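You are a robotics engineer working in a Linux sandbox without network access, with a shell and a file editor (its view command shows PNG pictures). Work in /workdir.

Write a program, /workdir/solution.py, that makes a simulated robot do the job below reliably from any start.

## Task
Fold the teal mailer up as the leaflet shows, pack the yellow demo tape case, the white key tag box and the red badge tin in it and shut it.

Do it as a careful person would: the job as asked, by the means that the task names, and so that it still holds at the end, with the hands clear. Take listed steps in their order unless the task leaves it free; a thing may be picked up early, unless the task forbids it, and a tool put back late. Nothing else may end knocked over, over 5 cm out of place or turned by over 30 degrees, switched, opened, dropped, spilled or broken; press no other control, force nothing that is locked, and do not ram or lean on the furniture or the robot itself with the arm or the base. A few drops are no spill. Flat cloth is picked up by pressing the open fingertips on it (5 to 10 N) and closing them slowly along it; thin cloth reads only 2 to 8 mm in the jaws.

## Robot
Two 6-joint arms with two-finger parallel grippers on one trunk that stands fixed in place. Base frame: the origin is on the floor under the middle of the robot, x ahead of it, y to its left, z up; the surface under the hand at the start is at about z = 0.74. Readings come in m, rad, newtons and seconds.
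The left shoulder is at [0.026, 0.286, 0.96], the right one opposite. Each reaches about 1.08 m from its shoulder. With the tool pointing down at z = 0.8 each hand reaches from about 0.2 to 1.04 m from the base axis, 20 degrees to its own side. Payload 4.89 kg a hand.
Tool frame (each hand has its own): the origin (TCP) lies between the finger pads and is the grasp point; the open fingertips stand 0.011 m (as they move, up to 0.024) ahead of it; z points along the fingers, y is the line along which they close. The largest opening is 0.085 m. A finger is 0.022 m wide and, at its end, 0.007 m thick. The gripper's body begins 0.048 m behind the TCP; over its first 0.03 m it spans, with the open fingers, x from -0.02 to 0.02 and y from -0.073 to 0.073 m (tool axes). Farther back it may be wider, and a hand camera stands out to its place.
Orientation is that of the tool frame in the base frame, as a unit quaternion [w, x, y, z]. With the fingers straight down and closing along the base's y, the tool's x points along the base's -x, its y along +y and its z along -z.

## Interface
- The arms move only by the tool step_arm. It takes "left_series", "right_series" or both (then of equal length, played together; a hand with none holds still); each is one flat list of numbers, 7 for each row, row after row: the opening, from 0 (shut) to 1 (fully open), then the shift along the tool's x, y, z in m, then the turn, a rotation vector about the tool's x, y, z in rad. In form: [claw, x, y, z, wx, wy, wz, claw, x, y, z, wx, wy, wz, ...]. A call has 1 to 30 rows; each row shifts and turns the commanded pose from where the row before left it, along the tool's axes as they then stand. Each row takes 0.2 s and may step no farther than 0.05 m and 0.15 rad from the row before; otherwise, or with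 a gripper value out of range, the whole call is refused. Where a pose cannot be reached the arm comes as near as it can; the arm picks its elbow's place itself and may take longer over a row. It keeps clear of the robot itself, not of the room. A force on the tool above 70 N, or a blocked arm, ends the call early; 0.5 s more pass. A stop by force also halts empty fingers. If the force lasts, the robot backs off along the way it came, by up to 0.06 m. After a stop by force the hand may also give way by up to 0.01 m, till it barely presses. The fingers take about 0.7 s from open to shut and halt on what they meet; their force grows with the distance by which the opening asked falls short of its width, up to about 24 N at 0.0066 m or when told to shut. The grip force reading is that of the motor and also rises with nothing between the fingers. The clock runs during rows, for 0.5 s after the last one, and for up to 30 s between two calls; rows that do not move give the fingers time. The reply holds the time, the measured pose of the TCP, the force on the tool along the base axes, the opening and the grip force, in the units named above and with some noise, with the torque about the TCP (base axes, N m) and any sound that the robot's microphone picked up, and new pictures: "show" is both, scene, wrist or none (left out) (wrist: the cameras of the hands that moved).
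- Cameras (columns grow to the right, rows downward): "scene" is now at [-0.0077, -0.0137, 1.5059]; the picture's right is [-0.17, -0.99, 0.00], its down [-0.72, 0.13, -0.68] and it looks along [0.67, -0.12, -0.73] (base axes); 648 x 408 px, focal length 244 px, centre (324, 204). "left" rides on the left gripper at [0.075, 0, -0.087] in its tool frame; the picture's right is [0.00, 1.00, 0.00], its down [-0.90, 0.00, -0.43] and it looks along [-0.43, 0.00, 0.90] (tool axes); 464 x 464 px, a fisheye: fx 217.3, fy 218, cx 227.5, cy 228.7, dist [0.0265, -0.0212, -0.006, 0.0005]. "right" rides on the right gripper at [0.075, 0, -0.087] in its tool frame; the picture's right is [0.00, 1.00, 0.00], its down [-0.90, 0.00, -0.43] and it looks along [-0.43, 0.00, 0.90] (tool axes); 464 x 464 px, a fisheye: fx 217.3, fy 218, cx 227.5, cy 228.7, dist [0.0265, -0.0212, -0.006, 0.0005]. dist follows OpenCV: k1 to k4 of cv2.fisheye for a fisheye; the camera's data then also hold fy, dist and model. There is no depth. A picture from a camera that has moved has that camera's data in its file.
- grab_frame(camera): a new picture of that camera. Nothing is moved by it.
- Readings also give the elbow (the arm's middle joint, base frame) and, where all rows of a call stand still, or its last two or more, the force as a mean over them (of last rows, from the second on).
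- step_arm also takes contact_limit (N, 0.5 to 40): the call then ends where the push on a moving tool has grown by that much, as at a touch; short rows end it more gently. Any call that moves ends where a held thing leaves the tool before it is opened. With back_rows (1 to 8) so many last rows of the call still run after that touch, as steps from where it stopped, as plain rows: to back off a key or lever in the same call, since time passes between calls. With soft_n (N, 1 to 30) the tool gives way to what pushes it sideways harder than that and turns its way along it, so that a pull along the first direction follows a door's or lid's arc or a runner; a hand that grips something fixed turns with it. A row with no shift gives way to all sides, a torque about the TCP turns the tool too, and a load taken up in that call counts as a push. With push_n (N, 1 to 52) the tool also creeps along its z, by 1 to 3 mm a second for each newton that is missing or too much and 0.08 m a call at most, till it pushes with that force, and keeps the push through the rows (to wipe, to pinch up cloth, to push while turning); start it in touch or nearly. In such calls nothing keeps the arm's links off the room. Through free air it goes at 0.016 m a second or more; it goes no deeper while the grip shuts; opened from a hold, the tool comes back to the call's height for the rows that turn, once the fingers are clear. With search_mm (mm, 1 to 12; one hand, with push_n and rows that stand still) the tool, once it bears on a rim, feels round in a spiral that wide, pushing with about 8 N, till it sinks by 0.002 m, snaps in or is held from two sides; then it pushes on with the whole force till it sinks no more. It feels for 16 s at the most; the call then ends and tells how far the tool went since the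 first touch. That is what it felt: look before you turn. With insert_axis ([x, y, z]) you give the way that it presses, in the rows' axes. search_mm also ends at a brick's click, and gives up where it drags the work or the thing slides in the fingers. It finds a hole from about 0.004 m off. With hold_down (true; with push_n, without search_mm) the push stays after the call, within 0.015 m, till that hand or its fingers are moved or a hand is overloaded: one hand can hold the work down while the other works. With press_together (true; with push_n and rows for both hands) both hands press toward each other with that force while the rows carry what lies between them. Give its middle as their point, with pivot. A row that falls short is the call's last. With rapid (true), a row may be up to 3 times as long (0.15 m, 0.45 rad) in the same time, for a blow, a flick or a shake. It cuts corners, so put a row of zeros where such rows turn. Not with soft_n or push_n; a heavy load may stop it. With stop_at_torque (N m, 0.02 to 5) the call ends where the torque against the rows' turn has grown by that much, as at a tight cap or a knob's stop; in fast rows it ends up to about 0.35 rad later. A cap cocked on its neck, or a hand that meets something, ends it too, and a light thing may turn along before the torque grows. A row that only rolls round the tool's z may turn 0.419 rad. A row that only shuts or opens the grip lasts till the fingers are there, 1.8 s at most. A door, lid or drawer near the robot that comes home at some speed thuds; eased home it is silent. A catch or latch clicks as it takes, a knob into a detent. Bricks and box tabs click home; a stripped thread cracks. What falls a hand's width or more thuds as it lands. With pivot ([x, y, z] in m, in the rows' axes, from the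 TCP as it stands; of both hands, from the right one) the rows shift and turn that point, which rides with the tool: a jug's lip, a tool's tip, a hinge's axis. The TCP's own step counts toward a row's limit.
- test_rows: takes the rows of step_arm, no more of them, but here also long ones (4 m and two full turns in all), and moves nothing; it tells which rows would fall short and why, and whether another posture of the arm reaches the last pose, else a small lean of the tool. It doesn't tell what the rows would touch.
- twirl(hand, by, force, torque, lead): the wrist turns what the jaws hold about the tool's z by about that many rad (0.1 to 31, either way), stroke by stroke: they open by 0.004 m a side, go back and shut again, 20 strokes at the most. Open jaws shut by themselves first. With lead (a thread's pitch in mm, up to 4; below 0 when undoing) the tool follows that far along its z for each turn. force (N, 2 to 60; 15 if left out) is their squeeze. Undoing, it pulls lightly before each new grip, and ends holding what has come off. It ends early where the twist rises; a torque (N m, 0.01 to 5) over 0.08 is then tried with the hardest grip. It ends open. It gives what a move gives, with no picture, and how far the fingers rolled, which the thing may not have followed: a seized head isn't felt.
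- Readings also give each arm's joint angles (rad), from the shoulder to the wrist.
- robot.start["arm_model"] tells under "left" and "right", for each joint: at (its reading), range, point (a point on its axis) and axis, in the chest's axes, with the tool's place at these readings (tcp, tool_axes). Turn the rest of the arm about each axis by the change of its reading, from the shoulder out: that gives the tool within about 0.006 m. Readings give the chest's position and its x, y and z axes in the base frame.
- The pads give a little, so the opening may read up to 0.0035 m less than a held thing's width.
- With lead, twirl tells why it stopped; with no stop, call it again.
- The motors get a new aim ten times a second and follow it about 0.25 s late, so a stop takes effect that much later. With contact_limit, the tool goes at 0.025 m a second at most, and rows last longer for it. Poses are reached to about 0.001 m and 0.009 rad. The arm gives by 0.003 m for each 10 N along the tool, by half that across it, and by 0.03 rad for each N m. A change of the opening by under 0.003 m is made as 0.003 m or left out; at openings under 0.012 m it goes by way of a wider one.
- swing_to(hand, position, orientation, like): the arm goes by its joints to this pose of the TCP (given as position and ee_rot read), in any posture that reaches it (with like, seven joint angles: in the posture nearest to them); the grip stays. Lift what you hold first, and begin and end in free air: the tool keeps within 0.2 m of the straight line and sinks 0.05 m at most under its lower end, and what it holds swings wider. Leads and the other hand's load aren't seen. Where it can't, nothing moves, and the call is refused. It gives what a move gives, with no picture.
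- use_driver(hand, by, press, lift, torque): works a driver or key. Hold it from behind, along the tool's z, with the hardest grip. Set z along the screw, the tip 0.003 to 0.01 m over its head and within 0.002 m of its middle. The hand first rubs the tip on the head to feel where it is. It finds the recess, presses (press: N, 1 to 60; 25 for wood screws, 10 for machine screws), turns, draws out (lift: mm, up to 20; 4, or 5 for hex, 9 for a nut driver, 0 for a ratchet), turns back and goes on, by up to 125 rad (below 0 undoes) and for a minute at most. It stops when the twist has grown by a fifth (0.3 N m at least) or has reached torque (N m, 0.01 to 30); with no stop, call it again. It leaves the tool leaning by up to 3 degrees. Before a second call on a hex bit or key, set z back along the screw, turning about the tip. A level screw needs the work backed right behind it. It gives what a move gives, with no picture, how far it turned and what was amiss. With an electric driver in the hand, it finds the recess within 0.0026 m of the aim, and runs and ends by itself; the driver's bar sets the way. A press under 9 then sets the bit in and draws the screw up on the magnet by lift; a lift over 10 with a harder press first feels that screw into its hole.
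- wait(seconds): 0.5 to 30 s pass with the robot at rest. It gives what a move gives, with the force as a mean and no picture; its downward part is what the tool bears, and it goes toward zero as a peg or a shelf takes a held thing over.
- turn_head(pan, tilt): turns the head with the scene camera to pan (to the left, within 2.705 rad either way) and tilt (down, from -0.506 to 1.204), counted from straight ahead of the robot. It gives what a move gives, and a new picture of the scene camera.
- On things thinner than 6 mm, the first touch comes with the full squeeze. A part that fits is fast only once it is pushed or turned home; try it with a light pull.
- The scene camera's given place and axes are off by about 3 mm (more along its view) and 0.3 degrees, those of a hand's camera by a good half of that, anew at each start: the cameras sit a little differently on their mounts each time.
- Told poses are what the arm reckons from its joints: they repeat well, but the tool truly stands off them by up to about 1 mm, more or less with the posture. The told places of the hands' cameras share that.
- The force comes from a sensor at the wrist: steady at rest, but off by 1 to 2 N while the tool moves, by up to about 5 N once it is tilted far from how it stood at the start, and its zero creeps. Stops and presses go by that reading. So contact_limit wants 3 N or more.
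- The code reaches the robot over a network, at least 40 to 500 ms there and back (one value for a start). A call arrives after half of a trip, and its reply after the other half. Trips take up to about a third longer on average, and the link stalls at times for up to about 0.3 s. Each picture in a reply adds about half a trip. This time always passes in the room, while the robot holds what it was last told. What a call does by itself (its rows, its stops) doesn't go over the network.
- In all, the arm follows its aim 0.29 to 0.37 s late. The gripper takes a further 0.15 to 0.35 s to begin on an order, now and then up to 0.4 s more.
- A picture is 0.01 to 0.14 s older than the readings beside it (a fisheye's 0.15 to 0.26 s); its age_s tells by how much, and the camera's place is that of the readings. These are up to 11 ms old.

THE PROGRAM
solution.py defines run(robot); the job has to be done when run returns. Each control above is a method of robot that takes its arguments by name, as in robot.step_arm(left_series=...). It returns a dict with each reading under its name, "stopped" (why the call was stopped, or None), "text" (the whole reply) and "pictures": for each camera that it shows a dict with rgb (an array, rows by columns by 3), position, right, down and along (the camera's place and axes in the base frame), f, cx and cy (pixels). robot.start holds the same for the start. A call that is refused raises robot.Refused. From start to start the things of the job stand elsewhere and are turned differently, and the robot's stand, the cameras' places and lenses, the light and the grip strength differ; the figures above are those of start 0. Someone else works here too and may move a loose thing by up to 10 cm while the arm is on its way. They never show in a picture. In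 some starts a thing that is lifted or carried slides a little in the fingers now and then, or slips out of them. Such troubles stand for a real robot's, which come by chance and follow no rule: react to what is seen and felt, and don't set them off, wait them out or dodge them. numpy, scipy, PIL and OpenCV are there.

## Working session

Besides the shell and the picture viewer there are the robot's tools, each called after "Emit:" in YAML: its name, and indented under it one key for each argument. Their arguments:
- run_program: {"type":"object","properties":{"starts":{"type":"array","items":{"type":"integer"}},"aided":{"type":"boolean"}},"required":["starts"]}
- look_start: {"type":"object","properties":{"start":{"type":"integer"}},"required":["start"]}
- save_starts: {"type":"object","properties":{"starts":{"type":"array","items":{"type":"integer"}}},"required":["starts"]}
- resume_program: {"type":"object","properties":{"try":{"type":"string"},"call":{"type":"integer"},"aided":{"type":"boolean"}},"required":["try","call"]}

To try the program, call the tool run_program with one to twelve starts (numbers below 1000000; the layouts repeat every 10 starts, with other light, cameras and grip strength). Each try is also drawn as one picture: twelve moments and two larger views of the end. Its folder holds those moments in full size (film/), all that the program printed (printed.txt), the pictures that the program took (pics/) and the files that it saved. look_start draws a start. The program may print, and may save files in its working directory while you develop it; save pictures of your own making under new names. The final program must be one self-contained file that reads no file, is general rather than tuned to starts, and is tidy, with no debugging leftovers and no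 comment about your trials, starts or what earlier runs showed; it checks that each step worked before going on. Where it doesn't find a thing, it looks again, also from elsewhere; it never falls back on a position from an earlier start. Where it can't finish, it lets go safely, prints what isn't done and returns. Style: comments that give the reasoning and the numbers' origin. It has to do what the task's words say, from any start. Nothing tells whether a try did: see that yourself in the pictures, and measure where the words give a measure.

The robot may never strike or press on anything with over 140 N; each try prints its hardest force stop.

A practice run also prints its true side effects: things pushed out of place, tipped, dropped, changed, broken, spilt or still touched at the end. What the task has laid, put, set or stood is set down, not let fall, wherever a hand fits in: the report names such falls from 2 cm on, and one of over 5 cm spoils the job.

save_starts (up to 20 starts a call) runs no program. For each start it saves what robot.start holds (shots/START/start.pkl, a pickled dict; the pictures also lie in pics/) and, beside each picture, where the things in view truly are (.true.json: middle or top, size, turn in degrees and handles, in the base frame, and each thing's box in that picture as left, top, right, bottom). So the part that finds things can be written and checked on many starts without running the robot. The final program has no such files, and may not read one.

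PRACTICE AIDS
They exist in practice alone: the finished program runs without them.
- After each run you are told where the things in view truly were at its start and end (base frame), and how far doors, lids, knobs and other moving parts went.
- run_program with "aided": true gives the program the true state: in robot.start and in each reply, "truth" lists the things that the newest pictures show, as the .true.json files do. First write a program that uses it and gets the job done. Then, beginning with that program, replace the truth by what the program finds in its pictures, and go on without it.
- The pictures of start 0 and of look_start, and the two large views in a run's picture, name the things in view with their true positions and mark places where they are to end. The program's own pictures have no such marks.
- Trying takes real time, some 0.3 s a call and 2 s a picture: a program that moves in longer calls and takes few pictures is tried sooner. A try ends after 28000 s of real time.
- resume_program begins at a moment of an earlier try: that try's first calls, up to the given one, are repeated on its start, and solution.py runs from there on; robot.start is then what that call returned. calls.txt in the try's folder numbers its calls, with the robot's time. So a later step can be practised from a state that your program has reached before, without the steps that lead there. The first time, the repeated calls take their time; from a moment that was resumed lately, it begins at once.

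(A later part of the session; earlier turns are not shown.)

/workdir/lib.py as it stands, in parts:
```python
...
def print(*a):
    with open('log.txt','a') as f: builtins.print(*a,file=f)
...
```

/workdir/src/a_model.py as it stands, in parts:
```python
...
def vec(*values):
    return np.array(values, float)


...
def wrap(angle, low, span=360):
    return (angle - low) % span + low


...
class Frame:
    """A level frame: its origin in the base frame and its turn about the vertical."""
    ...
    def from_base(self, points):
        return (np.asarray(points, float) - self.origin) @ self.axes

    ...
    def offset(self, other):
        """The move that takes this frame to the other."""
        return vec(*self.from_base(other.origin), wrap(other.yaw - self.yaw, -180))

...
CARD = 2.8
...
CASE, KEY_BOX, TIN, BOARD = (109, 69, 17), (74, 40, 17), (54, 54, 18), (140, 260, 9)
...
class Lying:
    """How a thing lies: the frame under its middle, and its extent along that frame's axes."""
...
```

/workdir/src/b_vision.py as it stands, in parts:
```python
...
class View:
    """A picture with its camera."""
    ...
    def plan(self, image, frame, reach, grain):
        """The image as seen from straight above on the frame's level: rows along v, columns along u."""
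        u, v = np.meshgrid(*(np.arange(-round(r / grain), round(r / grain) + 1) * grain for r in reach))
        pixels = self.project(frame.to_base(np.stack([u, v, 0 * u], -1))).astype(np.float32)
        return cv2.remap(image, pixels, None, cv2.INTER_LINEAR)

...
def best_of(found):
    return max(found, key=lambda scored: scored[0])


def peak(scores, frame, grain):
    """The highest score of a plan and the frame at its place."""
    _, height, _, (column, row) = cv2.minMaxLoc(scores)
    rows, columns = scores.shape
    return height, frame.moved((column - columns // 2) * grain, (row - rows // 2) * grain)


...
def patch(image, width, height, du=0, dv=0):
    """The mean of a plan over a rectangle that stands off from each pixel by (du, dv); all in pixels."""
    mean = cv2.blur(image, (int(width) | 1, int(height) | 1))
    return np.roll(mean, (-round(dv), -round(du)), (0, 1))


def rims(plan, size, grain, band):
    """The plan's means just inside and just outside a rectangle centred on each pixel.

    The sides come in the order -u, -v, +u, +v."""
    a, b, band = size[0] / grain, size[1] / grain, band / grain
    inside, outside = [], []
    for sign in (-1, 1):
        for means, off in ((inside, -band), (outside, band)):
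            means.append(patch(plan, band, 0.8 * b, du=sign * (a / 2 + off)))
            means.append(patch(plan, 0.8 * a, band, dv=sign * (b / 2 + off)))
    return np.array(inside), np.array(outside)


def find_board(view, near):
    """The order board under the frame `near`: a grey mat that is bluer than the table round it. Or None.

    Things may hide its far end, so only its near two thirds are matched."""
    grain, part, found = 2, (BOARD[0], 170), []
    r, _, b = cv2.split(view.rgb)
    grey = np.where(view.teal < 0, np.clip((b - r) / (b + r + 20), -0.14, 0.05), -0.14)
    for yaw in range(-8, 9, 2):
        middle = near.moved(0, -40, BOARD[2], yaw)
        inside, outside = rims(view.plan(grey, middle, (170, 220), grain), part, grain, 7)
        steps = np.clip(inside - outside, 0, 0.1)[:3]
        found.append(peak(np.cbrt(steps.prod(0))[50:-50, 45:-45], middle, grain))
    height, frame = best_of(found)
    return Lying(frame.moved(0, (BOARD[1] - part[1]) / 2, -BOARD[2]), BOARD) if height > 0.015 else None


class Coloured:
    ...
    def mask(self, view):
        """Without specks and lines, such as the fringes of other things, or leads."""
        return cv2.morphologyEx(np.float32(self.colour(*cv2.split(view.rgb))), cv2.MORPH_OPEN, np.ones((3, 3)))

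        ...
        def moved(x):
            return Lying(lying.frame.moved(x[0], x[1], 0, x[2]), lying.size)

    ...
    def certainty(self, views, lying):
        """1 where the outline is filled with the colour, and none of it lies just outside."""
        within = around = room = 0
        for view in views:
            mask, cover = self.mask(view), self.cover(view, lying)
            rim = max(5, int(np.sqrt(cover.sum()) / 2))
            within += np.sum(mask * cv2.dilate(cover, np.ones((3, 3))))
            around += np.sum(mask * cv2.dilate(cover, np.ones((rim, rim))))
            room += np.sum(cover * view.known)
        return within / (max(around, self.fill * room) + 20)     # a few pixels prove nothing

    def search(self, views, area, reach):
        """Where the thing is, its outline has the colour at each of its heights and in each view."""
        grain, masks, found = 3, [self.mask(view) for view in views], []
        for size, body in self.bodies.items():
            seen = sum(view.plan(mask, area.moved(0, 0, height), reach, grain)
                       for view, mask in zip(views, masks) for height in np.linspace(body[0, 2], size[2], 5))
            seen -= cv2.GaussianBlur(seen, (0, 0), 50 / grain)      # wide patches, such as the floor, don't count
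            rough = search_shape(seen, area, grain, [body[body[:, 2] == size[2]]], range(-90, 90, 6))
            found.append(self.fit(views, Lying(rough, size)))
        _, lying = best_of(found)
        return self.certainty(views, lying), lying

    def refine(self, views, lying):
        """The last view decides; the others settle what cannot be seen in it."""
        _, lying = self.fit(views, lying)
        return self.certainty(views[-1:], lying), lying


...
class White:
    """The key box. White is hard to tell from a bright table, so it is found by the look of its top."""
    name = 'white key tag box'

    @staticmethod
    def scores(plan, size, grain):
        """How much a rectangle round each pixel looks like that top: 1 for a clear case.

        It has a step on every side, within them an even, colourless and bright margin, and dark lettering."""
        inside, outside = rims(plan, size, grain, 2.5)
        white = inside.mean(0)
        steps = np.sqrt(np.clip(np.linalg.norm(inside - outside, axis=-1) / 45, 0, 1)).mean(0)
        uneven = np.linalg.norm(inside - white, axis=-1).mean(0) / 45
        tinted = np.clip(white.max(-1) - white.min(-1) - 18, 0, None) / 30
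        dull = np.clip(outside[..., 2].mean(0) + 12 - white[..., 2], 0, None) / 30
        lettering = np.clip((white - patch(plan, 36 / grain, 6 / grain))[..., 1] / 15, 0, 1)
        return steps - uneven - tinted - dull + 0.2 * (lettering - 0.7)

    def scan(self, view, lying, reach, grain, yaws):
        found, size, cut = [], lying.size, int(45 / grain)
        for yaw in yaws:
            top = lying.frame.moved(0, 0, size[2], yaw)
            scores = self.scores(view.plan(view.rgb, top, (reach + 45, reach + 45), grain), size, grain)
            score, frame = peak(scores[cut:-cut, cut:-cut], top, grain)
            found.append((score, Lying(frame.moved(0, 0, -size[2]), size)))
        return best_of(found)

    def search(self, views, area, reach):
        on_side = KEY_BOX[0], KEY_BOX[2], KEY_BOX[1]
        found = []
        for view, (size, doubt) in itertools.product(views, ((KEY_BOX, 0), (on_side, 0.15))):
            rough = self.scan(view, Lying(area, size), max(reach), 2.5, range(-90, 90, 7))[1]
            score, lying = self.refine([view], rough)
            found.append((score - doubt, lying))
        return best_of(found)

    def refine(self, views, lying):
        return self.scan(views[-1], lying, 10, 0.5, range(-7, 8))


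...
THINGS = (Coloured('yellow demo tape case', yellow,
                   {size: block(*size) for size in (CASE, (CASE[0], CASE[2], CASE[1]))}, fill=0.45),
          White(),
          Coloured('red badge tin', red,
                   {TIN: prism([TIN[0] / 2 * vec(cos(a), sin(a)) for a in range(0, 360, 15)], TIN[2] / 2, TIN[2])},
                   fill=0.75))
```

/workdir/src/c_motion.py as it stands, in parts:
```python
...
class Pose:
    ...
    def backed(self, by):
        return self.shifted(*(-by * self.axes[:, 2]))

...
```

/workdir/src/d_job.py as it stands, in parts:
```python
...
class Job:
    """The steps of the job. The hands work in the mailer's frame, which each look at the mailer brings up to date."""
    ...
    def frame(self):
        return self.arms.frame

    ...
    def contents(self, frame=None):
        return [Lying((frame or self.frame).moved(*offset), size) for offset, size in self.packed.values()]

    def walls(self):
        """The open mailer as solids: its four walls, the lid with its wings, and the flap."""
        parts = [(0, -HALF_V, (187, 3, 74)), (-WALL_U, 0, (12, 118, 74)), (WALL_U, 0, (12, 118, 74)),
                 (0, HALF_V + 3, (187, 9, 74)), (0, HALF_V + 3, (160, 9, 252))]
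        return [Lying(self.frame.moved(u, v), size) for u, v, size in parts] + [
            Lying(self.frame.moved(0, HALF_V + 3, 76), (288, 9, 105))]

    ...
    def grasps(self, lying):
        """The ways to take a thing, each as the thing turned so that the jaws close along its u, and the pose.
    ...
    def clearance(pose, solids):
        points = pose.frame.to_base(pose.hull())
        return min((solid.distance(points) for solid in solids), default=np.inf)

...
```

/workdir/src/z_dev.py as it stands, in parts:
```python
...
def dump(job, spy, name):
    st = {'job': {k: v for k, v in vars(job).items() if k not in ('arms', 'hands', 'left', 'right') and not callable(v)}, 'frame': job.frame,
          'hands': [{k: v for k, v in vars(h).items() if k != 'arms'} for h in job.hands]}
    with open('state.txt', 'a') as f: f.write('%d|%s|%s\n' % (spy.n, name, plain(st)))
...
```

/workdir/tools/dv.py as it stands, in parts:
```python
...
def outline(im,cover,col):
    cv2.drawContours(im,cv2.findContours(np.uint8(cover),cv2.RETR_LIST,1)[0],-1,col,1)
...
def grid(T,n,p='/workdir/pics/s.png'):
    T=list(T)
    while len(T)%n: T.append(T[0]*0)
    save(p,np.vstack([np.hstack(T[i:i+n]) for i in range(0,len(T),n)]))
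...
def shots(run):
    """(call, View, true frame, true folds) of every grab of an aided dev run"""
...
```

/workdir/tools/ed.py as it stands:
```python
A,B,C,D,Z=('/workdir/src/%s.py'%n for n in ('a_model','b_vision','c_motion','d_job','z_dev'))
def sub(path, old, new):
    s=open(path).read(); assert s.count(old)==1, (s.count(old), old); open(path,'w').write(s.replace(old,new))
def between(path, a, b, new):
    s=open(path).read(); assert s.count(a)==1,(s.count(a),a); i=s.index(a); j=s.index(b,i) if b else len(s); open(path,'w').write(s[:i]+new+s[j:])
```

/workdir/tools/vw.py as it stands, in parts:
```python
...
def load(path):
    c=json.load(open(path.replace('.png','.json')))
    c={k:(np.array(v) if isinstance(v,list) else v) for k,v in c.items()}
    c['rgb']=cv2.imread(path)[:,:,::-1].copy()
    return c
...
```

View /workdir/runs/062_start51/film.png

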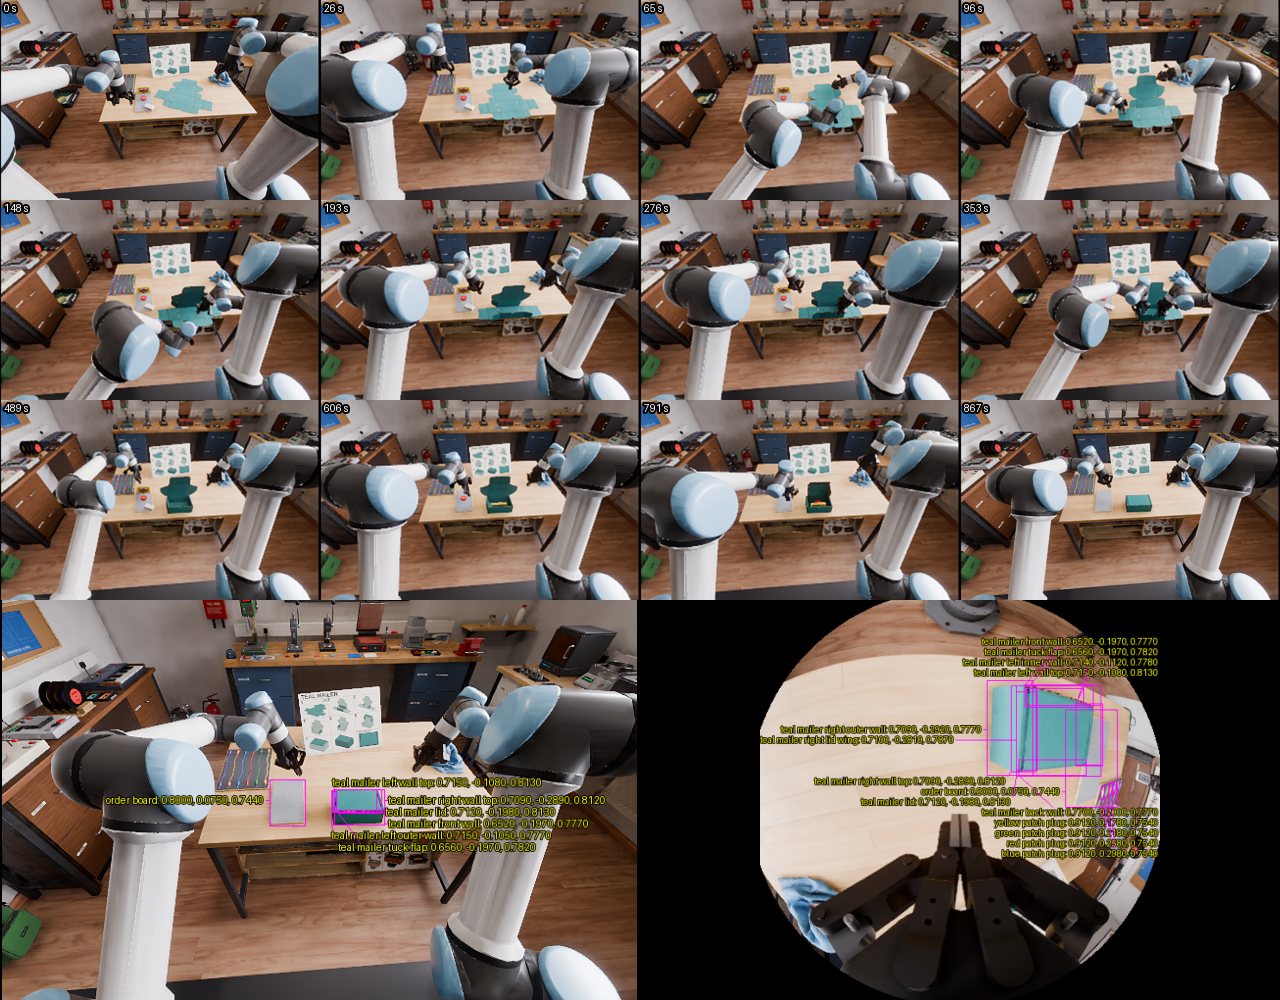

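```bash
cd /workdir && cat > /tmp/a.py <<'E'
exec(open('/workdir/tools/dv.py').read())
T=[]
for run,ns in (('062_start53',(227,234,260)),('062_start50',(226,233,258)),('062_start51',(236,243,268)),('062_start52',(225,232,257))):
    for n,f,fr,folds,Tr in shots(run):
        if n in ns:
            v=View(load(f)); t=Tr['white key tag box']; c=1000*vec(*t['centre'])
            L=Lying(Frame(*c[:2],c[2]-8.5,t['yaw']),KEY_BOX)
            top=L.frame.moved(0,0,17)
            p=np.uint8(v.plan(v.rgb,top,(70,70),0.5)).copy()
            cv2.rectangle(p,(140-74,140-40),(140+74,140+40),(255,0,255),1)
            cv2.putText(p,f'{run[-2:]} {n}',(5,15),0,0.5,(255,0,0))
            T.append(p)
grid(T,3)
E
python3 /tmp/a.py
```

```text
(no output)
```

View /workdir/pics/s.png

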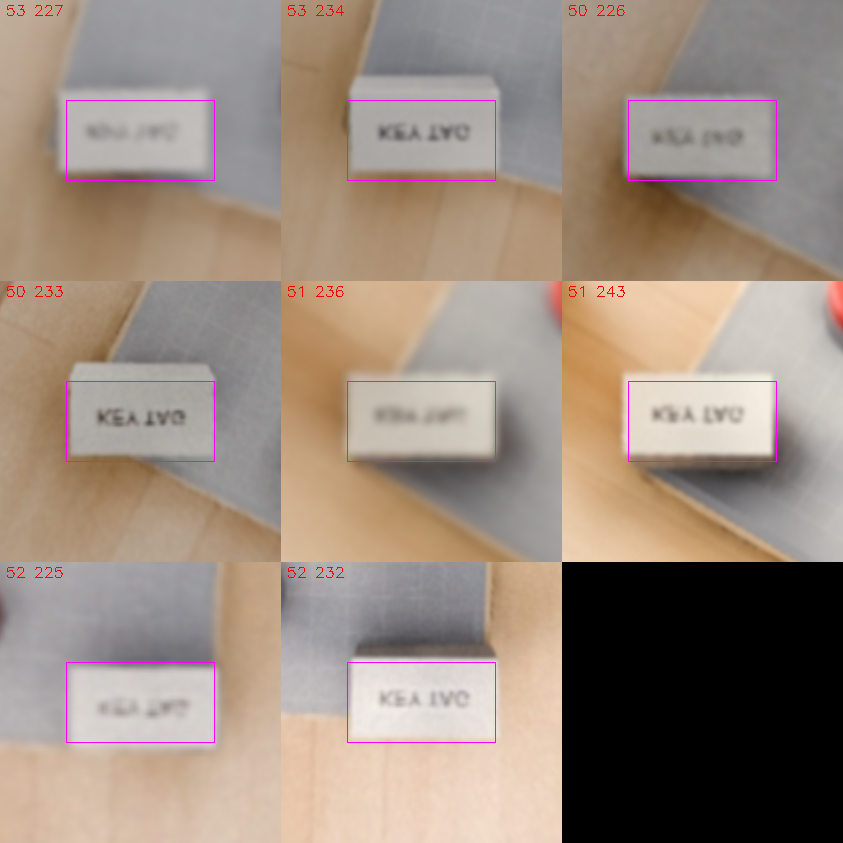

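```bash
cd /workdir && cat > /tmp/wd.py <<'E'
exec(open('/workdir/tools/dv.py').read())
import pickle,os
D=[]
for d in sorted(glob.glob('/workdir/runs/04[4-9]*')+glob.glob('/workdir/runs/05*')+glob.glob('/workdir/runs/06*')):
    run=os.path.basename(d)
    if not os.path.exists(d+'/truth.txt'): continue
    try: S=shots(run)
    except Exception as e: print(run,e); continue
    log=open(d+'/log.txt').read()
    ns={int(m[1]):m[2] for m in re.finditer(r'V #(\d+) (search|refine) white',log)}
    for n,f,fr,folds,Tr in S:
        k=next((m for m in (n,n+1) if m in ns),None)
        if k and 'left' in f and 'white key tag box' in Tr:
            t=Tr['white key tag box']
            if t.get('tilt'): continue
            D.append((run,n,ns[k],f,t['centre'],t['yaw']))
pickle.dump(D,open('/tmp/wd.pkl','wb')); print(len(D))
for d in D: print(d[0],d[1],d[2],d[4][2],end=' | ')
E
python3 /tmp/wd.py; grep -n "look_inside\|grab" runs/062_start51/calls.txt | sed -n 60,80p
```

```text
58
048_start30 3 search 0.757 | 048_start30 236 search 0.757 | 048_start30 243 refine 0.757 | 048_start31 3 search 0.757 | 048_start31 248 search 0.757 | 048_start31 255 refine 0.757 | 048_start33 3 search 0.757 | 048_start33 235 search 0.757 | 048_start33 242 refine 0.757 | 048_start34 3 search 0.757 | 048_start34 261 search 0.757 | 048_start34 268 refine 0.757 | 048_start35 3 search 0.757 | 048_start35 234 search 0.757 | 048_start35 241 refine 0.757 | 049_start36 3 search 0.757 | 049_start37 3 search 0.757 | 049_start37 270 search 0.757 | 049_start37 277 refine 0.757 | 049_start38 3 search 0.757 | 049_start39 3 search 0.757 | 049_start39 236 search 0.757 | 049_start39 243 refine 0.757 | 049_start39 256 search 0.757 | 049_start39 263 refine 0.757 | 049_start42 3 search 0.757 | 049_start42 235 search 0.757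 | 049_start42 242 refine 0.757 | 058_start37 298 search 0.757 | 058_start37 322 search 0.757 | 059_start37 277 search 0.757 | 060_start37 280 search 0.757 | 060_start37 312 search 0.751 | 060_start37 326 search 0.751 | 060_start37 332 search 0.751 | 060_start37 338 search 0.751 | 060_start37 344 search 0.751 | 060_start37 350 search 0.751 | 060_start37 356 search 0.751 | 061_start37 280 search 0.757 | 061_start37 311 search 0.751 | 062_start50 3 search 0.757 | 062_start50 226 search 0.757 | 062_start50 233 refine 0.757 | 062_start50 257 refine 0.751 | 062_start51 3 search 0.757 | 062_start51 236 search 0.757 | 062_start51 243 refine 0.757 | 062_start51 267 refine 0.751 | 062_start51 275 search 0.751 | 062_start52 3 search 0.757 | 062_start52 225 search 0.757 | 062_start52 232 refine 0.757 | 062_start52 256 refine 0.751 | 062_start53 3 search 0.757 | 062_start53 227 search 0.757 | 062_start53 234 refine 0.757 | 062_start53 259 refine 0.751 | 329:329 683.0 s grab_frame
337:337 708.0 s grab_frame
343:343 717.3 s grab_frame
344:344 717.7 s grab_frame
350:350 728.1 s grab_frame
358:358 753.2 s grab_frame
370:370 785.5 s grab_frame
376:376 794.7 s grab_frame
377:377 795.1 s grab_frame
384:384 811.1 s grab_frame
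404:404 866.6 s grab_frame
405:405 866.9 s grab_frame
```

```bash
cd /workdir && cat > /tmp/a.py <<'E'
exec(open('/workdir/tools/dv.py').read())
import pickle
D=pickle.load(open('/tmp/wd.pkl','rb')); T=[];R=[]
for run,n,k,f,c,yaw in D:
    if c[2]<0.755 and not (run.startswith('060') and n>320):
        v=View(load(f)); c=1000*vec(*c); top=Frame(*c[:2],c[2]+8.5,yaw)
        p=np.uint8(v.plan(v.rgb,top,(70,70),0.5)).copy()
        cv2.rectangle(p,(140-74,140-40),(140+74,140+40),(255,0,255),1)
        cv2.putText(p,f'{run[-2:]} {n}',(5,15),0,0.5,(255,0,0))
        T.append(p); R.append(cv2.resize(np.uint8(v.rgb),(281,281)))
grid(T[-5:]+R[-5:],5)
E
python3 /tmp/a.py
```

```text
(no output)
```

View /workdir/pics/s.png

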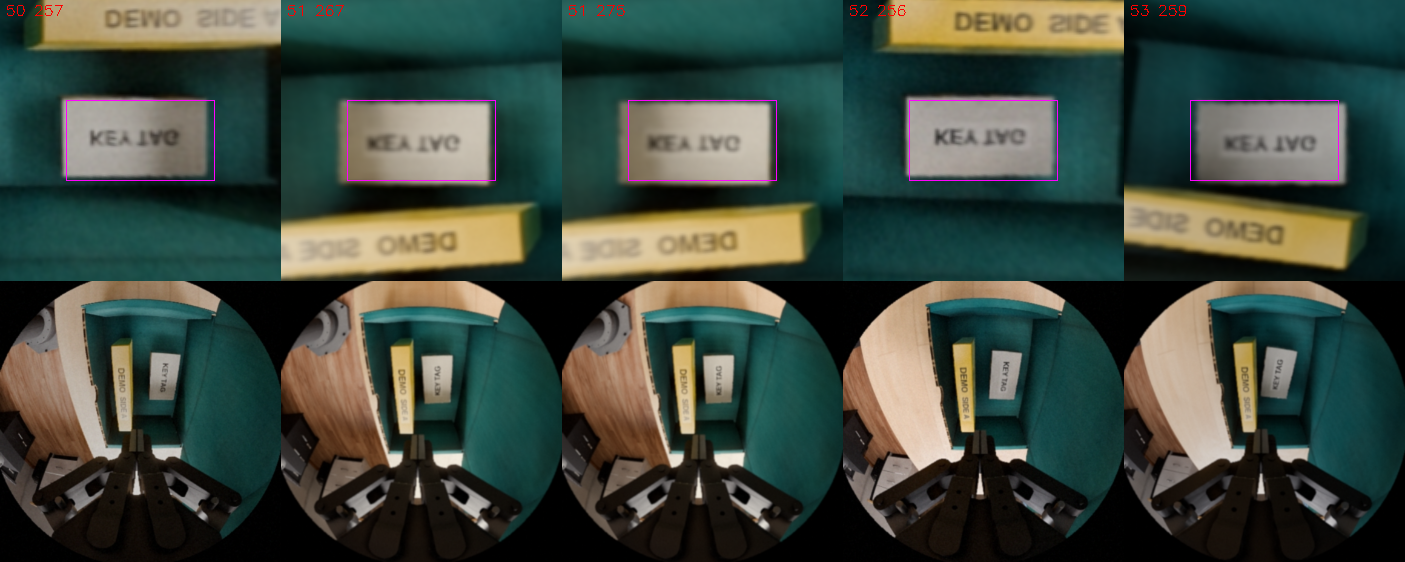

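```bash
cd /workdir && cat > /tmp/a.py <<'E'
exec(open('/workdir/tools/dv.py').read())
import pickle
D=[d for d in pickle.load(open('/tmp/wd.pkl','rb')) if not (d[0].startswith('060') and d[1]>320)]
def rims2(plan, size, grain, band, skirt=(0,0)):
    a, b, band = size[0] / grain, size[1] / grain, band / grain
    inside, outside = [], []
    for sign in (-1, 1):
        for means, (du, dv) in ((inside, (-band, -band)), (outside, band + np.maximum(sign * vec(*skirt) / grain, 0))):
            means.append(patch(plan, band, 0.8 * b, du=sign * (a / 2 + du)))
            means.append(patch(plan, 0.8 * a, band, dv=sign * (b / 2 + dv)))
    return np.array(inside), np.array(outside)
class W2(White):
    def __init__(s,skirt=1,sharp=0.1,rel=1): s.k,s.sharp,s.rel=skirt,sharp,rel
    def scores(s,plan,size,grain,skirt):
        inside, outside = rims2(plan, size, grain, 2.5, skirt*s.k)
        white = inside.mean(0)
        contrast = np.linalg.norm(inside - outside, axis=-1) / 45
        steps = np.sqrt(np.minimum(contrast, 1)).mean(0) + s.sharp*np.log(np.maximum(contrast,1)).mean(0)
        uneven = np.linalg.norm(inside - white, axis=-1).mean(0) / 45 / (np.maximum(contrast.min(0),1) if s.rel else 1)
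        tinted = np.clip(white.max(-1) - white.min(-1) - 18, 0, None) / 30
        dull = np.clip(outside[..., 2].mean(0) + 12 - white[..., 2], 0, None) / 30
        lettering = np.clip((white - patch(plan, 36 / grain, 6 / grain))[..., 1] / 15, 0, 1)
        return steps - uneven - tinted - dull + 0.2 * (lettering - 0.7)
    def scan(self, view, lying, reach, grain, yaws):
        found, size, cut = [], lying.size, int(60 / grain)
        for yaw in yaws:
            top = lying.frame.moved(0, 0, size[2], yaw)
            eye=top.from_base(view.place); skirt=eye[:2]*size[2]/(eye[2]+size[2])*(reach<50)
            scores = self.scores(view.plan(view.rgb, top, (reach + 60, reach + 60), grain), size, grain,skirt)
            score, frame = peak(scores[cut:-cut, cut:-cut], top, grain)
            found.append((score, Lying(frame.moved(0, 0, -size[2]), size)))
        return best_of(found)
Vs=[View(load(d[3])) for d in D]
for name,w in (('old',White()),('skirt',W2(1,0,0)),('sharp',W2(1,0.2,0)),('rel',W2(1,0.2,1)),('sharp.4',W2(1,0.4,1))):
    E=[]; rng=np.random.default_rng(0)
    for (run,n,k,f,c,yaw),v in zip(D,Vs):
        c=1000*vec(*c); t=Frame(*c[:2],c[2]-8.5,yaw)
        q,l=w.refine([v],Lying(t.moved(*rng.uniform(-4,4,2),0,rng.uniform(-3,3)),KEY_BOX))
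        E.append([*t.offset(l.frame)[[0,1,3]],q,0 if k=='search' and c[2]>755 else 1 if c[2]>755 else 2])
    E=np.array(E)
    for g in range(3):
        e=E[E[:,4]==g]; print(name,g,len(e),'rms',np.sqrt((e[:,:3]**2).mean(0)),'max',np.abs(e[:,:3]).max(0),'q %.2f %.2f'%(e[:,3].min(),np.median(e[:,3])))
E
python3 /tmp/a.py
```

```text
old 0 32 rms [2.3 2.3 2.4] max [5.8 5.7 8. ] q 0.71 0.92
old 1 13 rms [1.7 4.4 3.4] max [3.8 7.7 6.8] q 0.85 0.92
old 2 7 rms [2.8 1.2 6.2] max [5.5 1.8 9.3] q -0.58 0.67
skirt 0 32 rms [2.1 2.3 2.4] max [4.9 5.7 8. ] q 0.71 0.92
skirt 1 13 rms [1.7 3.2 3.1] max [3.8 7.1 8.5] q 0.85 0.98
skirt 2 7 rms [2.8 1.1 6. ] max [5.5 1.8 9.3] q -0.49 0.67
sharp 0 32 rms [2.1 2.3 1.8] max [4.9 5.7 5.6] q 0.83 1.04
sharp 1 13 rms [1.5 2.9 1.6] max [3.  5.3 4.3] q 0.97 1.10
sharp 2 7 rms [2.8 1.1 6. ] max [5.5 1.8 9.3] q -0.29 0.93
rel 0 32 rms [2.1 2.3 1.3] max [4.9 5.7 4.2] q 0.83 1.04
rel 1 13 rms [1.4 2.9 1.5] max [2.5 5.3 3.3] q 0.97 1.11
rel 2 7 rms [3.2 1.  1.9] max [4.7 1.8 3.3] q -0.03 1.03
sharp.4 0 32 rms [2.  2.3 0.9] max [4.9 5.7 2.4] q 0.95 1.17
sharp.4 1 13 rms [1.3 3.  1.2] max [2.3 5.1 2.5] q 1.08 1.24
sharp.4 2 7 rms [3.2 1.  1.9] max [4.7 1.8 3.3] q 0.19 1.31
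```

```bash
cd /workdir && grep -n "test_rows" runs/061*/calls.txt | head; cat > /tmp/b.py <<'E'
exec(''.join(open('/workdir/src/%s.py'%n).read() for n in ('a_model','b_vision','c_motion','d_job')))
class A: frame=Frame(700,-200,740,-90)
j=Job.__new__(Job); j.arms=A; j.packed={}
def show(lying):
    for held,g in j.grasps(lying):
        print(round(A.frame.offset(held.frame)[3]), held.size, g.gap, [[round(j.clearance(g.backed(by),[s]),1) for s in j.walls()+j.contents()] for by in (0,50,100)])
show(Lying(A.frame.moved(3,-26,CARD,2),(109,17,69)))
j.packed[THINGS[0]]=(vec(3,-26,CARD,2),(109,17,69))
show(Lying(A.frame.moved(0,17,CARD,5),KEY_BOX))
j.packed[THINGS[1]]=(vec(0,17,CARD,5),KEY_BOX)
show(Lying(A.frame.moved(0,17,CARD+17,5),TIN))
E
python3 /tmp/b.py; sed -n '/^#26[0-9]\|^#27[0-9]/p' runs/061*/log.txt | cut -c1-150
```

```text
242:242 595.2 s test_rows
246:246 601.5 s test_rows
284:284 659.9 s test_rows
288:288 665.7 s test_rows
326:326 724.5 s test_rows
330:330 729.8 s test_rows
361:361 778.7 s test_rows
365:365 784.0 s test_rows
380:380 803.7 s test_rows
384:384 809.2 s test_rows
-88 (17, 109, 69) 29 [[np.float64(2.7), np.float64(41.2), np.float64(69.5), np.float64(45.4), np.float64(19.7), np.float64(19.7)], [np.float64(24.4), np.float64(65.8), np.float64(88.1), np.float64(66.4), np.float64(20.2), np.float64(21.1)], [np.float64(71.4), np.float64(85.6), np.float64(123.8), np.float64(94.7), np.float64(20.7), np.float64(42.2)]]
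-88 (17, 109, 69) 29 [[np.float64(2.1), np.float64(23.7), np.float64(70.3), np.float64(42.8), np.float64(20.4), np.float64(20.4)], [np.float64(18.7), np.float64(53.7), np.float64(97.6), np.float64(64.9), np.float64(21.2), np.float64(21.4)], [np.float64(61.4), np.float64(67.7), np.float64(137.2), np.float64(88.0), np.float64(22.0), np.float64(31.2)]]
5 (74, 40, 17) 85 [[np.float64(12.5), np.float64(9.6), np.float64(8.1), np.float64(20.9), np.float64(13.4), np.float64(13.4), np.float64(1.0)], [np.float64(47.7), np.float64(28.4), np.float64(26.4), np.float64(32.2), np.float64(20.3), np.float64(20.3), np.float64(10.5)], [np.float64(54.6), np.float64(47.2), np.float64(43.9), np.float64(51.4), np.float64(27.2), np.float64(32.6), np.float64(33.3)]]
0 (54, 54, 18) 66 [[np.float64(29.6), np.float64(20.3), np.float64(20.3), np.float64(29.6), np.float64(17.2), np.float64(17.2), np.float64(8.9), np.float64(2.5)], [np.float64(55.0), np.float64(41.5), np.float64(41.5), np.float64(36.6), np.float64(24.1), np.float64(25.1), np.float64(15.0), np.float64(52.0)], [np.float64(68.6), np.float64(64.1), np.float64(64.1), np.float64(66.6), np.float64(31.1), np.float64(42.7), np.float64(50.2), np.float64(101.5)]]
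-30 (54, 54, 18) 66 [[np.float64(19.0), np.float64(15.7), np.float64(24.9), np.float64(2.7), np.float64(-4.5), np.float64(-4.5), np.float64(-5.7), np.float64(2.5)], [np.float64(36.9), np.float64(37.3), np.float64(46.8), np.float64(16.9), np.float64(-3.1), np.float64(-3.1), np.float64(-0.0), np.float64(52.0)], [np.float64(57.5), np.float64(59.6), np.float64(71.1), np.float64(55.3), np.float64(2.9), np.float64(11.4), np.float64(49.5), np.float64(101.5)]]
30 (54, 54, 18) 66 [[np.float64(19.0), np.float64(24.9), np.float64(15.7), np.float64(2.7), np.float64(-4.5), np.float64(-4.5), np.float64(-5.2), np.float64(2.5)], [np.float64(36.9), np.float64(46.8), np.float64(37.3), np.float64(16.9), np.float64(-3.1), np.float64(-3.1), np.float64(-0.0), np.float64(52.0)], [np.float64(57.5), np.float64(71.1), np.float64(59.6), np.float64(55.3), np.float64(2.9), np.float64(11.4), np.float64(49.5), np.float64(101.5)]]
-60 (54, 54, 18) 66 [[np.float64(7.3), np.float64(25.7), np.float64(43.6), np.float64(-4.2), np.float64(-4.5), np.float64(-4.5), np.float64(-8.4), np.float64(2.5)], [np.float64(29.4), np.float64(45.5), np.float64(60.1), np.float64(3.6), np.float64(-4.4), np.float64(-4.4), np.float64(-0.0), np.float64(52.0)], [np.float64(54.5), np.float64(63.3), np.float64(83.2), np.float64(50.4), np.float64(-4.5), np.float64(-4.5), np.float64(49.5), np.float64(101.5)]]
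60 (54, 54, 18) 66 [[np.float64(7.3), np.float64(43.6), np.float64(25.7), np.float64(-4.2), np.float64(-4.5), np.float64(-4.5), np.float64(-8.2), np.float64(2.5)], [np.float64(29.4), np.float64(60.1), np.float64(45.5), np.float64(3.6), np.float64(-4.4), np.float64(-4.4), np.float64(-0.0), np.float64(52.0)], [np.float64(54.5), np.float64(83.2), np.float64(63.3), np.float64(50.4), np.float64(-4.5), np.float64(-4.5), np.float64(49.5), np.float64(101.5)]]
-90 (54, 54, 18) 66 [[np.float64(11.0), np.float64(27.0), np.float64(72.9), np.float64(-3.5), np.float64(-4.5), np.float64(-4.5), np.float64(-8.5), np.float64(2.5)], [np.float64(33.3), np.float64(64.1), np.float64(79.9), np.float64(-0.0), np.float64(-4.5), np.float64(-4.4), np.float64(-0.0), np.float64(52.0)], [np.float64(58.2), np.float64(75.6), np.float64(100.4), np.float64(47.3), np.float64(-4.5), np.float64(-3.5), np.float64(49.5), np.float64(101.5)]]
-120 (54, 54, 18) 66 [[np.float64(16.0), np.float64(25.8), np.float64(44.2), np.float64(-4.5), np.float64(-4.5), np.float64(-4.5), np.float64(-7.6), np.float64(2.5)], [np.float64(37.5), np.float64(45.5), np.float64(60.1), np.float64(-2.2), np.float64(-4.5), np.float64(-4.5), np.float64(2.5), np.float64(52.0)], [np.float64(64.9), np.float64(63.3), np.float64(83.2), np.float64(47.3), np.float64(-4.3), np.float64(-4.3), np.float64(51.3), np.float64(101.5)]]
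#261 t627 l [  1.  -27.9 136.4] F [ 0.4 -0.5  0.4] 
#263 t630 l [-21.1 -27.8 213.3] F [ 1.4 -0.3  0.1] 
#264 t632 l [-19.7 -11.5 105.4] F [ 0.4 -1.   0.4] 
#267 t636 l [ 28.9 -11.2 105.4] F [ 0.6 -1.2  0.6] 
#270 t641 l [-219.6  -13.9  149.9] F [ 1.  -1.1  0.3] 
#271 t642 r [214.9  59.6 160.2] F [-0.1 -0.  -0.6] 
#274 t645 l [-219.7  -14.   239.9] F [ 1.  -0.7  0.7] 
#275 t649 l [-230.7 -119.8  289.2] F [ 0.3 -0.1  0.3] gap 85.1 
#278 t652 l [-340.5   -9.9  289.7] F [ 0.1 -1.2  0.1] gap 85.1 
```

```bash
cd /workdir && cat > /tmp/a.py <<'E'
exec(open('/workdir/tools/dv.py').read())
T=[]
for n,f,fr,folds,Tr in shots('061'):
    if 345<n<366 and 'left' in f:
        v=View(load(f)); im=np.uint8(v.rgb).copy(); outline(im,THINGS[2].mask(v),(0,255,0)); cv2.putText(im,str(n),(5,15),0,0.5,(255,0,0)); T.append(im); print(n,f)
grid(T,3)
E
python3 /tmp/a.py
```

```text
349 /workdir/runs/061_start37/pics/396_left.png
354 /workdir/runs/061_start37/pics/399_left.png
357 /workdir/runs/061_start37/pics/404_left.png
360 /workdir/runs/061_start37/pics/407_left.png
```

View /workdir/pics/s.png

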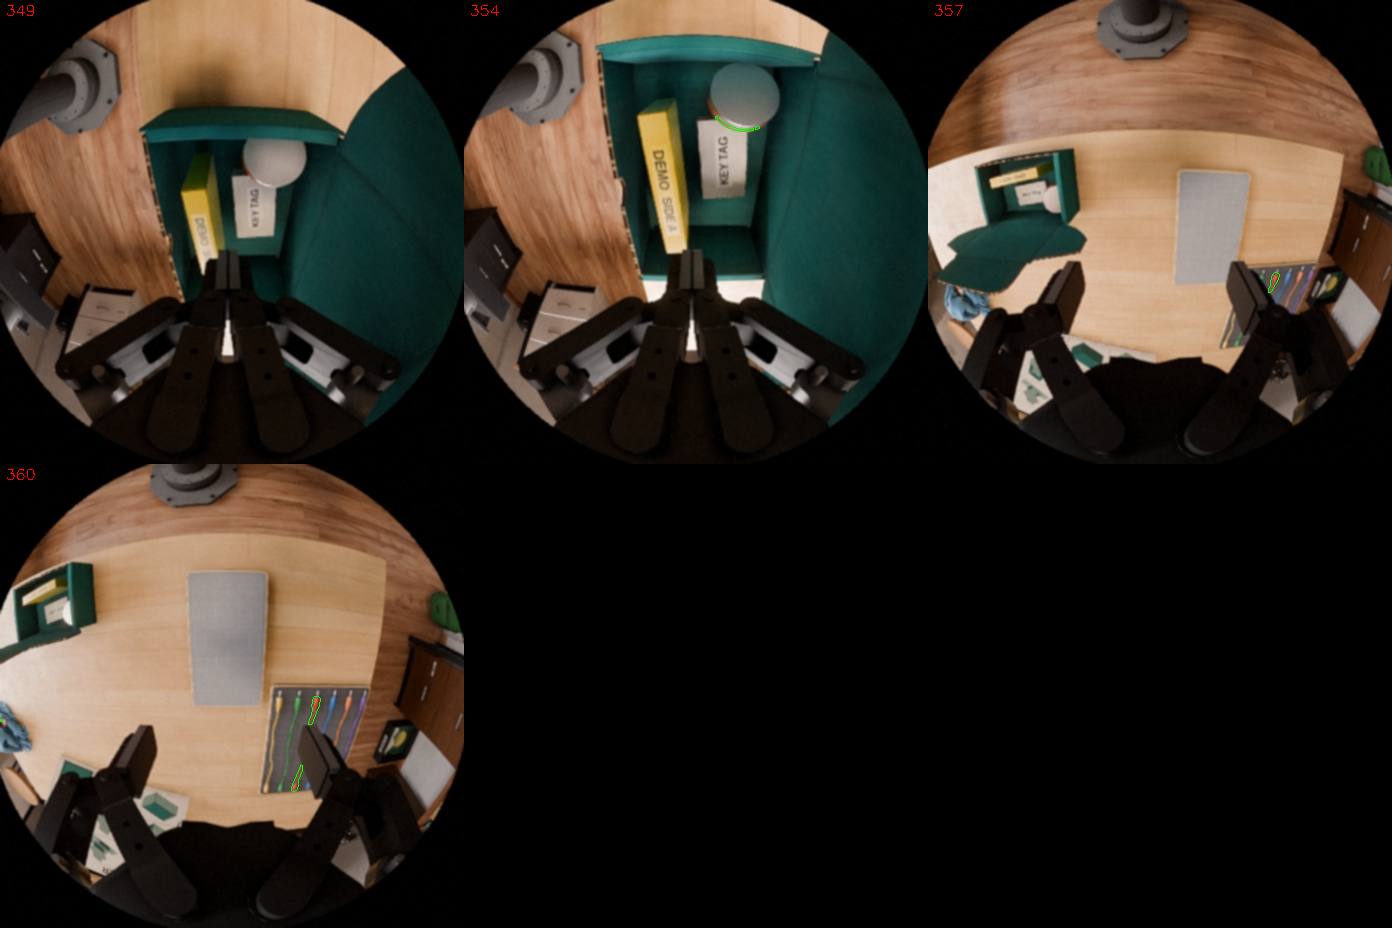

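```bash
cd /workdir && cat > /tmp/e.py <<'E'
exec(open('/workdir/tools/ed.py').read())
between(B,'def rims(','def find_board(','''def rims(plan, size, grain, band, skirt=(0, 0)):
    """The plan's means just inside and just outside a rectangle centred on each pixel.

    The sides come in the order -u, -v, +u, +v. The skirt is how far a box's side faces show beyond its top."""
    a, b, band = size[0] / grain, size[1] / grain, band / grain
    inside, outside = [], []
    for sign in (-1, 1):
        for means, (du, dv) in ((inside, (-band, -band)), (outside, band + np.maximum(sign * vec(*skirt), 0) / grain)):
            means.append(patch(plan, band, 0.8 * b, du=sign * (a / 2 + du)))
            means.append(patch(plan, 0.8 * a, band, dv=sign * (b / 2 + dv)))
    return np.array(inside), np.array(outside)


''')
between(B,'    @staticmethod\n    def scores(','    def search(self, views, area, reach):\n        on_side','''    @staticmethod
    def scores(plan, size, grain, skirt):
        """How much a rectangle round each pixel looks like that top: about 1 for a clear case.

        It has a step on every side, within them an even, colourless and bright margin, and dark lettering."""
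        inside, outside = rims(plan, size, grain, 2.5, skirt)
        white, contrast = inside.mean(0), np.linalg.norm(inside - outside, axis=-1) / 45
        steps = np.where(contrast < 1, np.sqrt(contrast), 1 + 0.3 * np.log(np.maximum(contrast, 1))).mean(0)
        allowed = np.maximum(contrast.min(0), 1)    # what stands out clearly may be shaded or tinted more
        uneven = np.linalg.norm(inside - white, axis=-1).mean(0) / 45
        tinted = np.clip(white.max(-1) - white.min(-1) - 18, 0, None) / 30
        dull = np.clip(outside[..., 2].mean(0) + 12 - white[..., 2], 0, None) / 30
        lettering = np.clip((white - patch(plan, 36 / grain, 6 / grain))[..., 1] / 15, 0, 1)
        return steps - (uneven + tinted) / allowed - dull + 0.2 * (lettering - 0.7)

    def scan(self, view, lying, reach, grain, yaws, sides=True):
        found, size, cut = [], lying.size, int(60 / grain)
        for yaw in yaws:
            top = lying.frame.moved(0, 0, size[2], yaw)
            eye = top.from_base(view.place)
            skirt = sides * np.clip(eye[:2] * size[2] / (eye[2] + size[2]), -15, 15)
            scores = self.scores(view.plan(view.rgb, top, (reach + 60, reach + 60), grain), size, grain, skirt)
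            score, frame = peak(scores[cut:-cut, cut:-cut], top, grain)
            found.append((score, Lying(frame.moved(0, 0, -size[2]), size)))
        return best_of(found)

''')
sub(B,"2.5, range(-90, 90, 7))[1]","2.5, range(-90, 90, 7), sides=False)[1]")
sub(B,"            room += np.sum(cover * view.known)\n","            room += np.sum(cover * (0.7 + 0.3 * view.known))    # what is dark may be a finger, but also a mat\n")
E
python3 /tmp/e.py; cat > /tmp/a.py <<'E'
exec(open('/workdir/tools/dv.py').read())
import pickle,os
D=[d for d in pickle.load(open('/tmp/wd.pkl','rb')) if not (d[0].startswith('060') and d[1]>320)]
w=THINGS[1]; E=[]
for (run,n,k,f,c,yaw) in D:
    v=View(load(f)); c=1000*vec(*c); t=Frame(*c[:2],c[2]-8.5,yaw)
    q,l=w.search([v],Frame(c[0]+30,c[1]-20,c[2]-8.5,-90),(170,170))
    o=t.offset(l.frame); E.append([o[0],o[1],wrap(o[3],-90,180),q,0 if k=='search' and c[2]>755 else 1 if c[2]>755 else 2])
E=np.array(E)
for g in range(3):
    e=E[E[:,4]==g]; print(g,len(e),'rms',np.sqrt((e[:,:3]**2).mean(0)),'max',np.abs(e[:,:3]).max(0),'q',np.sort(e[:,3])[:5].round(2).tolist())
# false positives: views taken for the tin, when the key box is packed
for d in sorted(glob.glob('/workdir/runs/048*')+glob.glob('/workdir/runs/049*')+glob.glob('/workdir/runs/062*')):
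    run=os.path.basename(d); log=open(d+'/log.txt').read()
    ns=[int(m[1]) for m in re.finditer(r'V #(\d+) search red',log) if int(m[1])>10]
    for n,f,fr,folds,Tr in shots(run):
        if n in ns:
            v=View(load(f)); b=1000*vec(*Tr['order board']['centre']); out=[]
            for du,dv in ((0,0),(-150,0),(0,-190),(0,170)):
                q,l=w.search([v],Frame(*b[:2],745,-90).moved(du,dv),(170,170)); out.append('%.2f %s'%(q,Frame(*b[:2],745,-90).from_base(l.frame.origin)[:2].round()))
            print(run,n,out)
E
time python3 /tmp/a.py
```

```text
0 32 rms [2.1 2.3 0.8] max [5.3 5.5 3. ] q [0.89, 0.93, 0.96, 1.0, 1.02]
1 13 rms [1.4 2.9 1.1] max [2.7 5.5 2. ] q [1.02, 1.08, 1.1, 1.13, 1.14]
2 7 rms [30.5 30.2 21.9] max [80.2 79.7 58. ] q [0.53, 0.96, 0.97, 1.18, 1.31]
048_start30 268 ['0.41 [-151.  127.]', '0.41 [-151.  127.]', '0.63 [  81. -290.]', '0.55 [148. 302.]']
048_start31 280 ['0.49 [-134.  145.]', '0.67 [-228.  183.]', '0.59 [  38. -261.]', '0.51 [127. 325.]']
048_start33 267 ['0.50 [-154.  111.]', '0.71 [-175.  125.]', '0.58 [  -8. -297.]', '0.71 [-175.  125.]']
048_start34 293 ['0.37 [-46. 138.]', '0.54 [-168.  211.]', '0.70 [  23. -278.]', '0.46 [-165.  221.]']
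048_start35 266 ['0.30 [-156.  128.]', '0.32 [-286.  116.]', '0.77 [  85. -306.]', '0.45 [-213.  157.]']
049_start37 302 ['0.33 [-151.  127.]', '0.31 [-149.  143.]', '0.63 [  35. -277.]', '0.31 [-149.  143.]']
049_start39 288 ['0.52 [-153.  132.]', '0.51 [-153.  132.]', '0.71 [  77. -280.]', '0.63 [204. 220.]']
049_start42 267 ['0.19 [  22. -218.]', '0.46 [-223.  176.]', '0.65 [  -8. -283.]', '0.78 [141. 305.]']
062_start50 265 ['0.29 [-86. 126.]', '0.43 [-268.   98.]', '0.59 [  78. -293.]', '0.50 [147. 272.]']
062_start51 286 ['0.26 [-43. -62.]', '0.49 [-223.  176.]', '0.68 [  64. -305.]', '0.33 [-211.  235.]']
062_start52 264 ['0.63 [-150.  119.]', '0.63 [-150.  119.]', '0.62 [  -3. -287.]', '0.47 [-214.  222.]']
062_start53 267 ['0.36 [-154.  129.]', '0.38 [-153.  116.]', '0.59 [  -4. -289.]', '0.52 [229. 218.]']
real	2m18.704s
user	2m7.997s
sys	0m10.546s
```

```bash
cd /workdir && cat > /tmp/a.py <<'E'
exec(open('/workdir/tools/dv.py').read())
import pickle,os
D=[d for d in pickle.load(open('/tmp/wd.pkl','rb')) if not (d[0].startswith('060') and d[1]>320) and d[4][2]<0.755]
w=THINGS[1]; T=[]
for (run,n,k,f,c,yaw) in D:
    v=View(load(f)); c=1000*vec(*c); t=Frame(*c[:2],c[2]-8.5,yaw)
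    q,l=w.refine([v],Lying(t,KEY_BOX)); print(run,n,q,f)
    if q<0.9: T.append(np.uint8(v.rgb))
grid(T,1)
E
python3 /tmp/a.py
```

```text
060_start37 312 0.7487048506736755 /workdir/runs/060_start37/pics/357_left.png
061_start37 311 1.3419173955917358 /workdir/runs/061_start37/pics/356_left.png
062_start50 257 1.3149731159210205 /workdir/runs/062_start50/pics/299_left.png
062_start51 267 0.9728261232376099 /workdir/runs/062_start51/pics/310_left.png
062_start51 275 0.9666128754615784 /workdir/runs/062_start51/pics/318_left.png
062_start52 256 1.4667785167694092 /workdir/runs/062_start52/pics/299_left.png
062_start53 259 1.179902195930481 /workdir/runs/062_start53/pics/302_left.png
```

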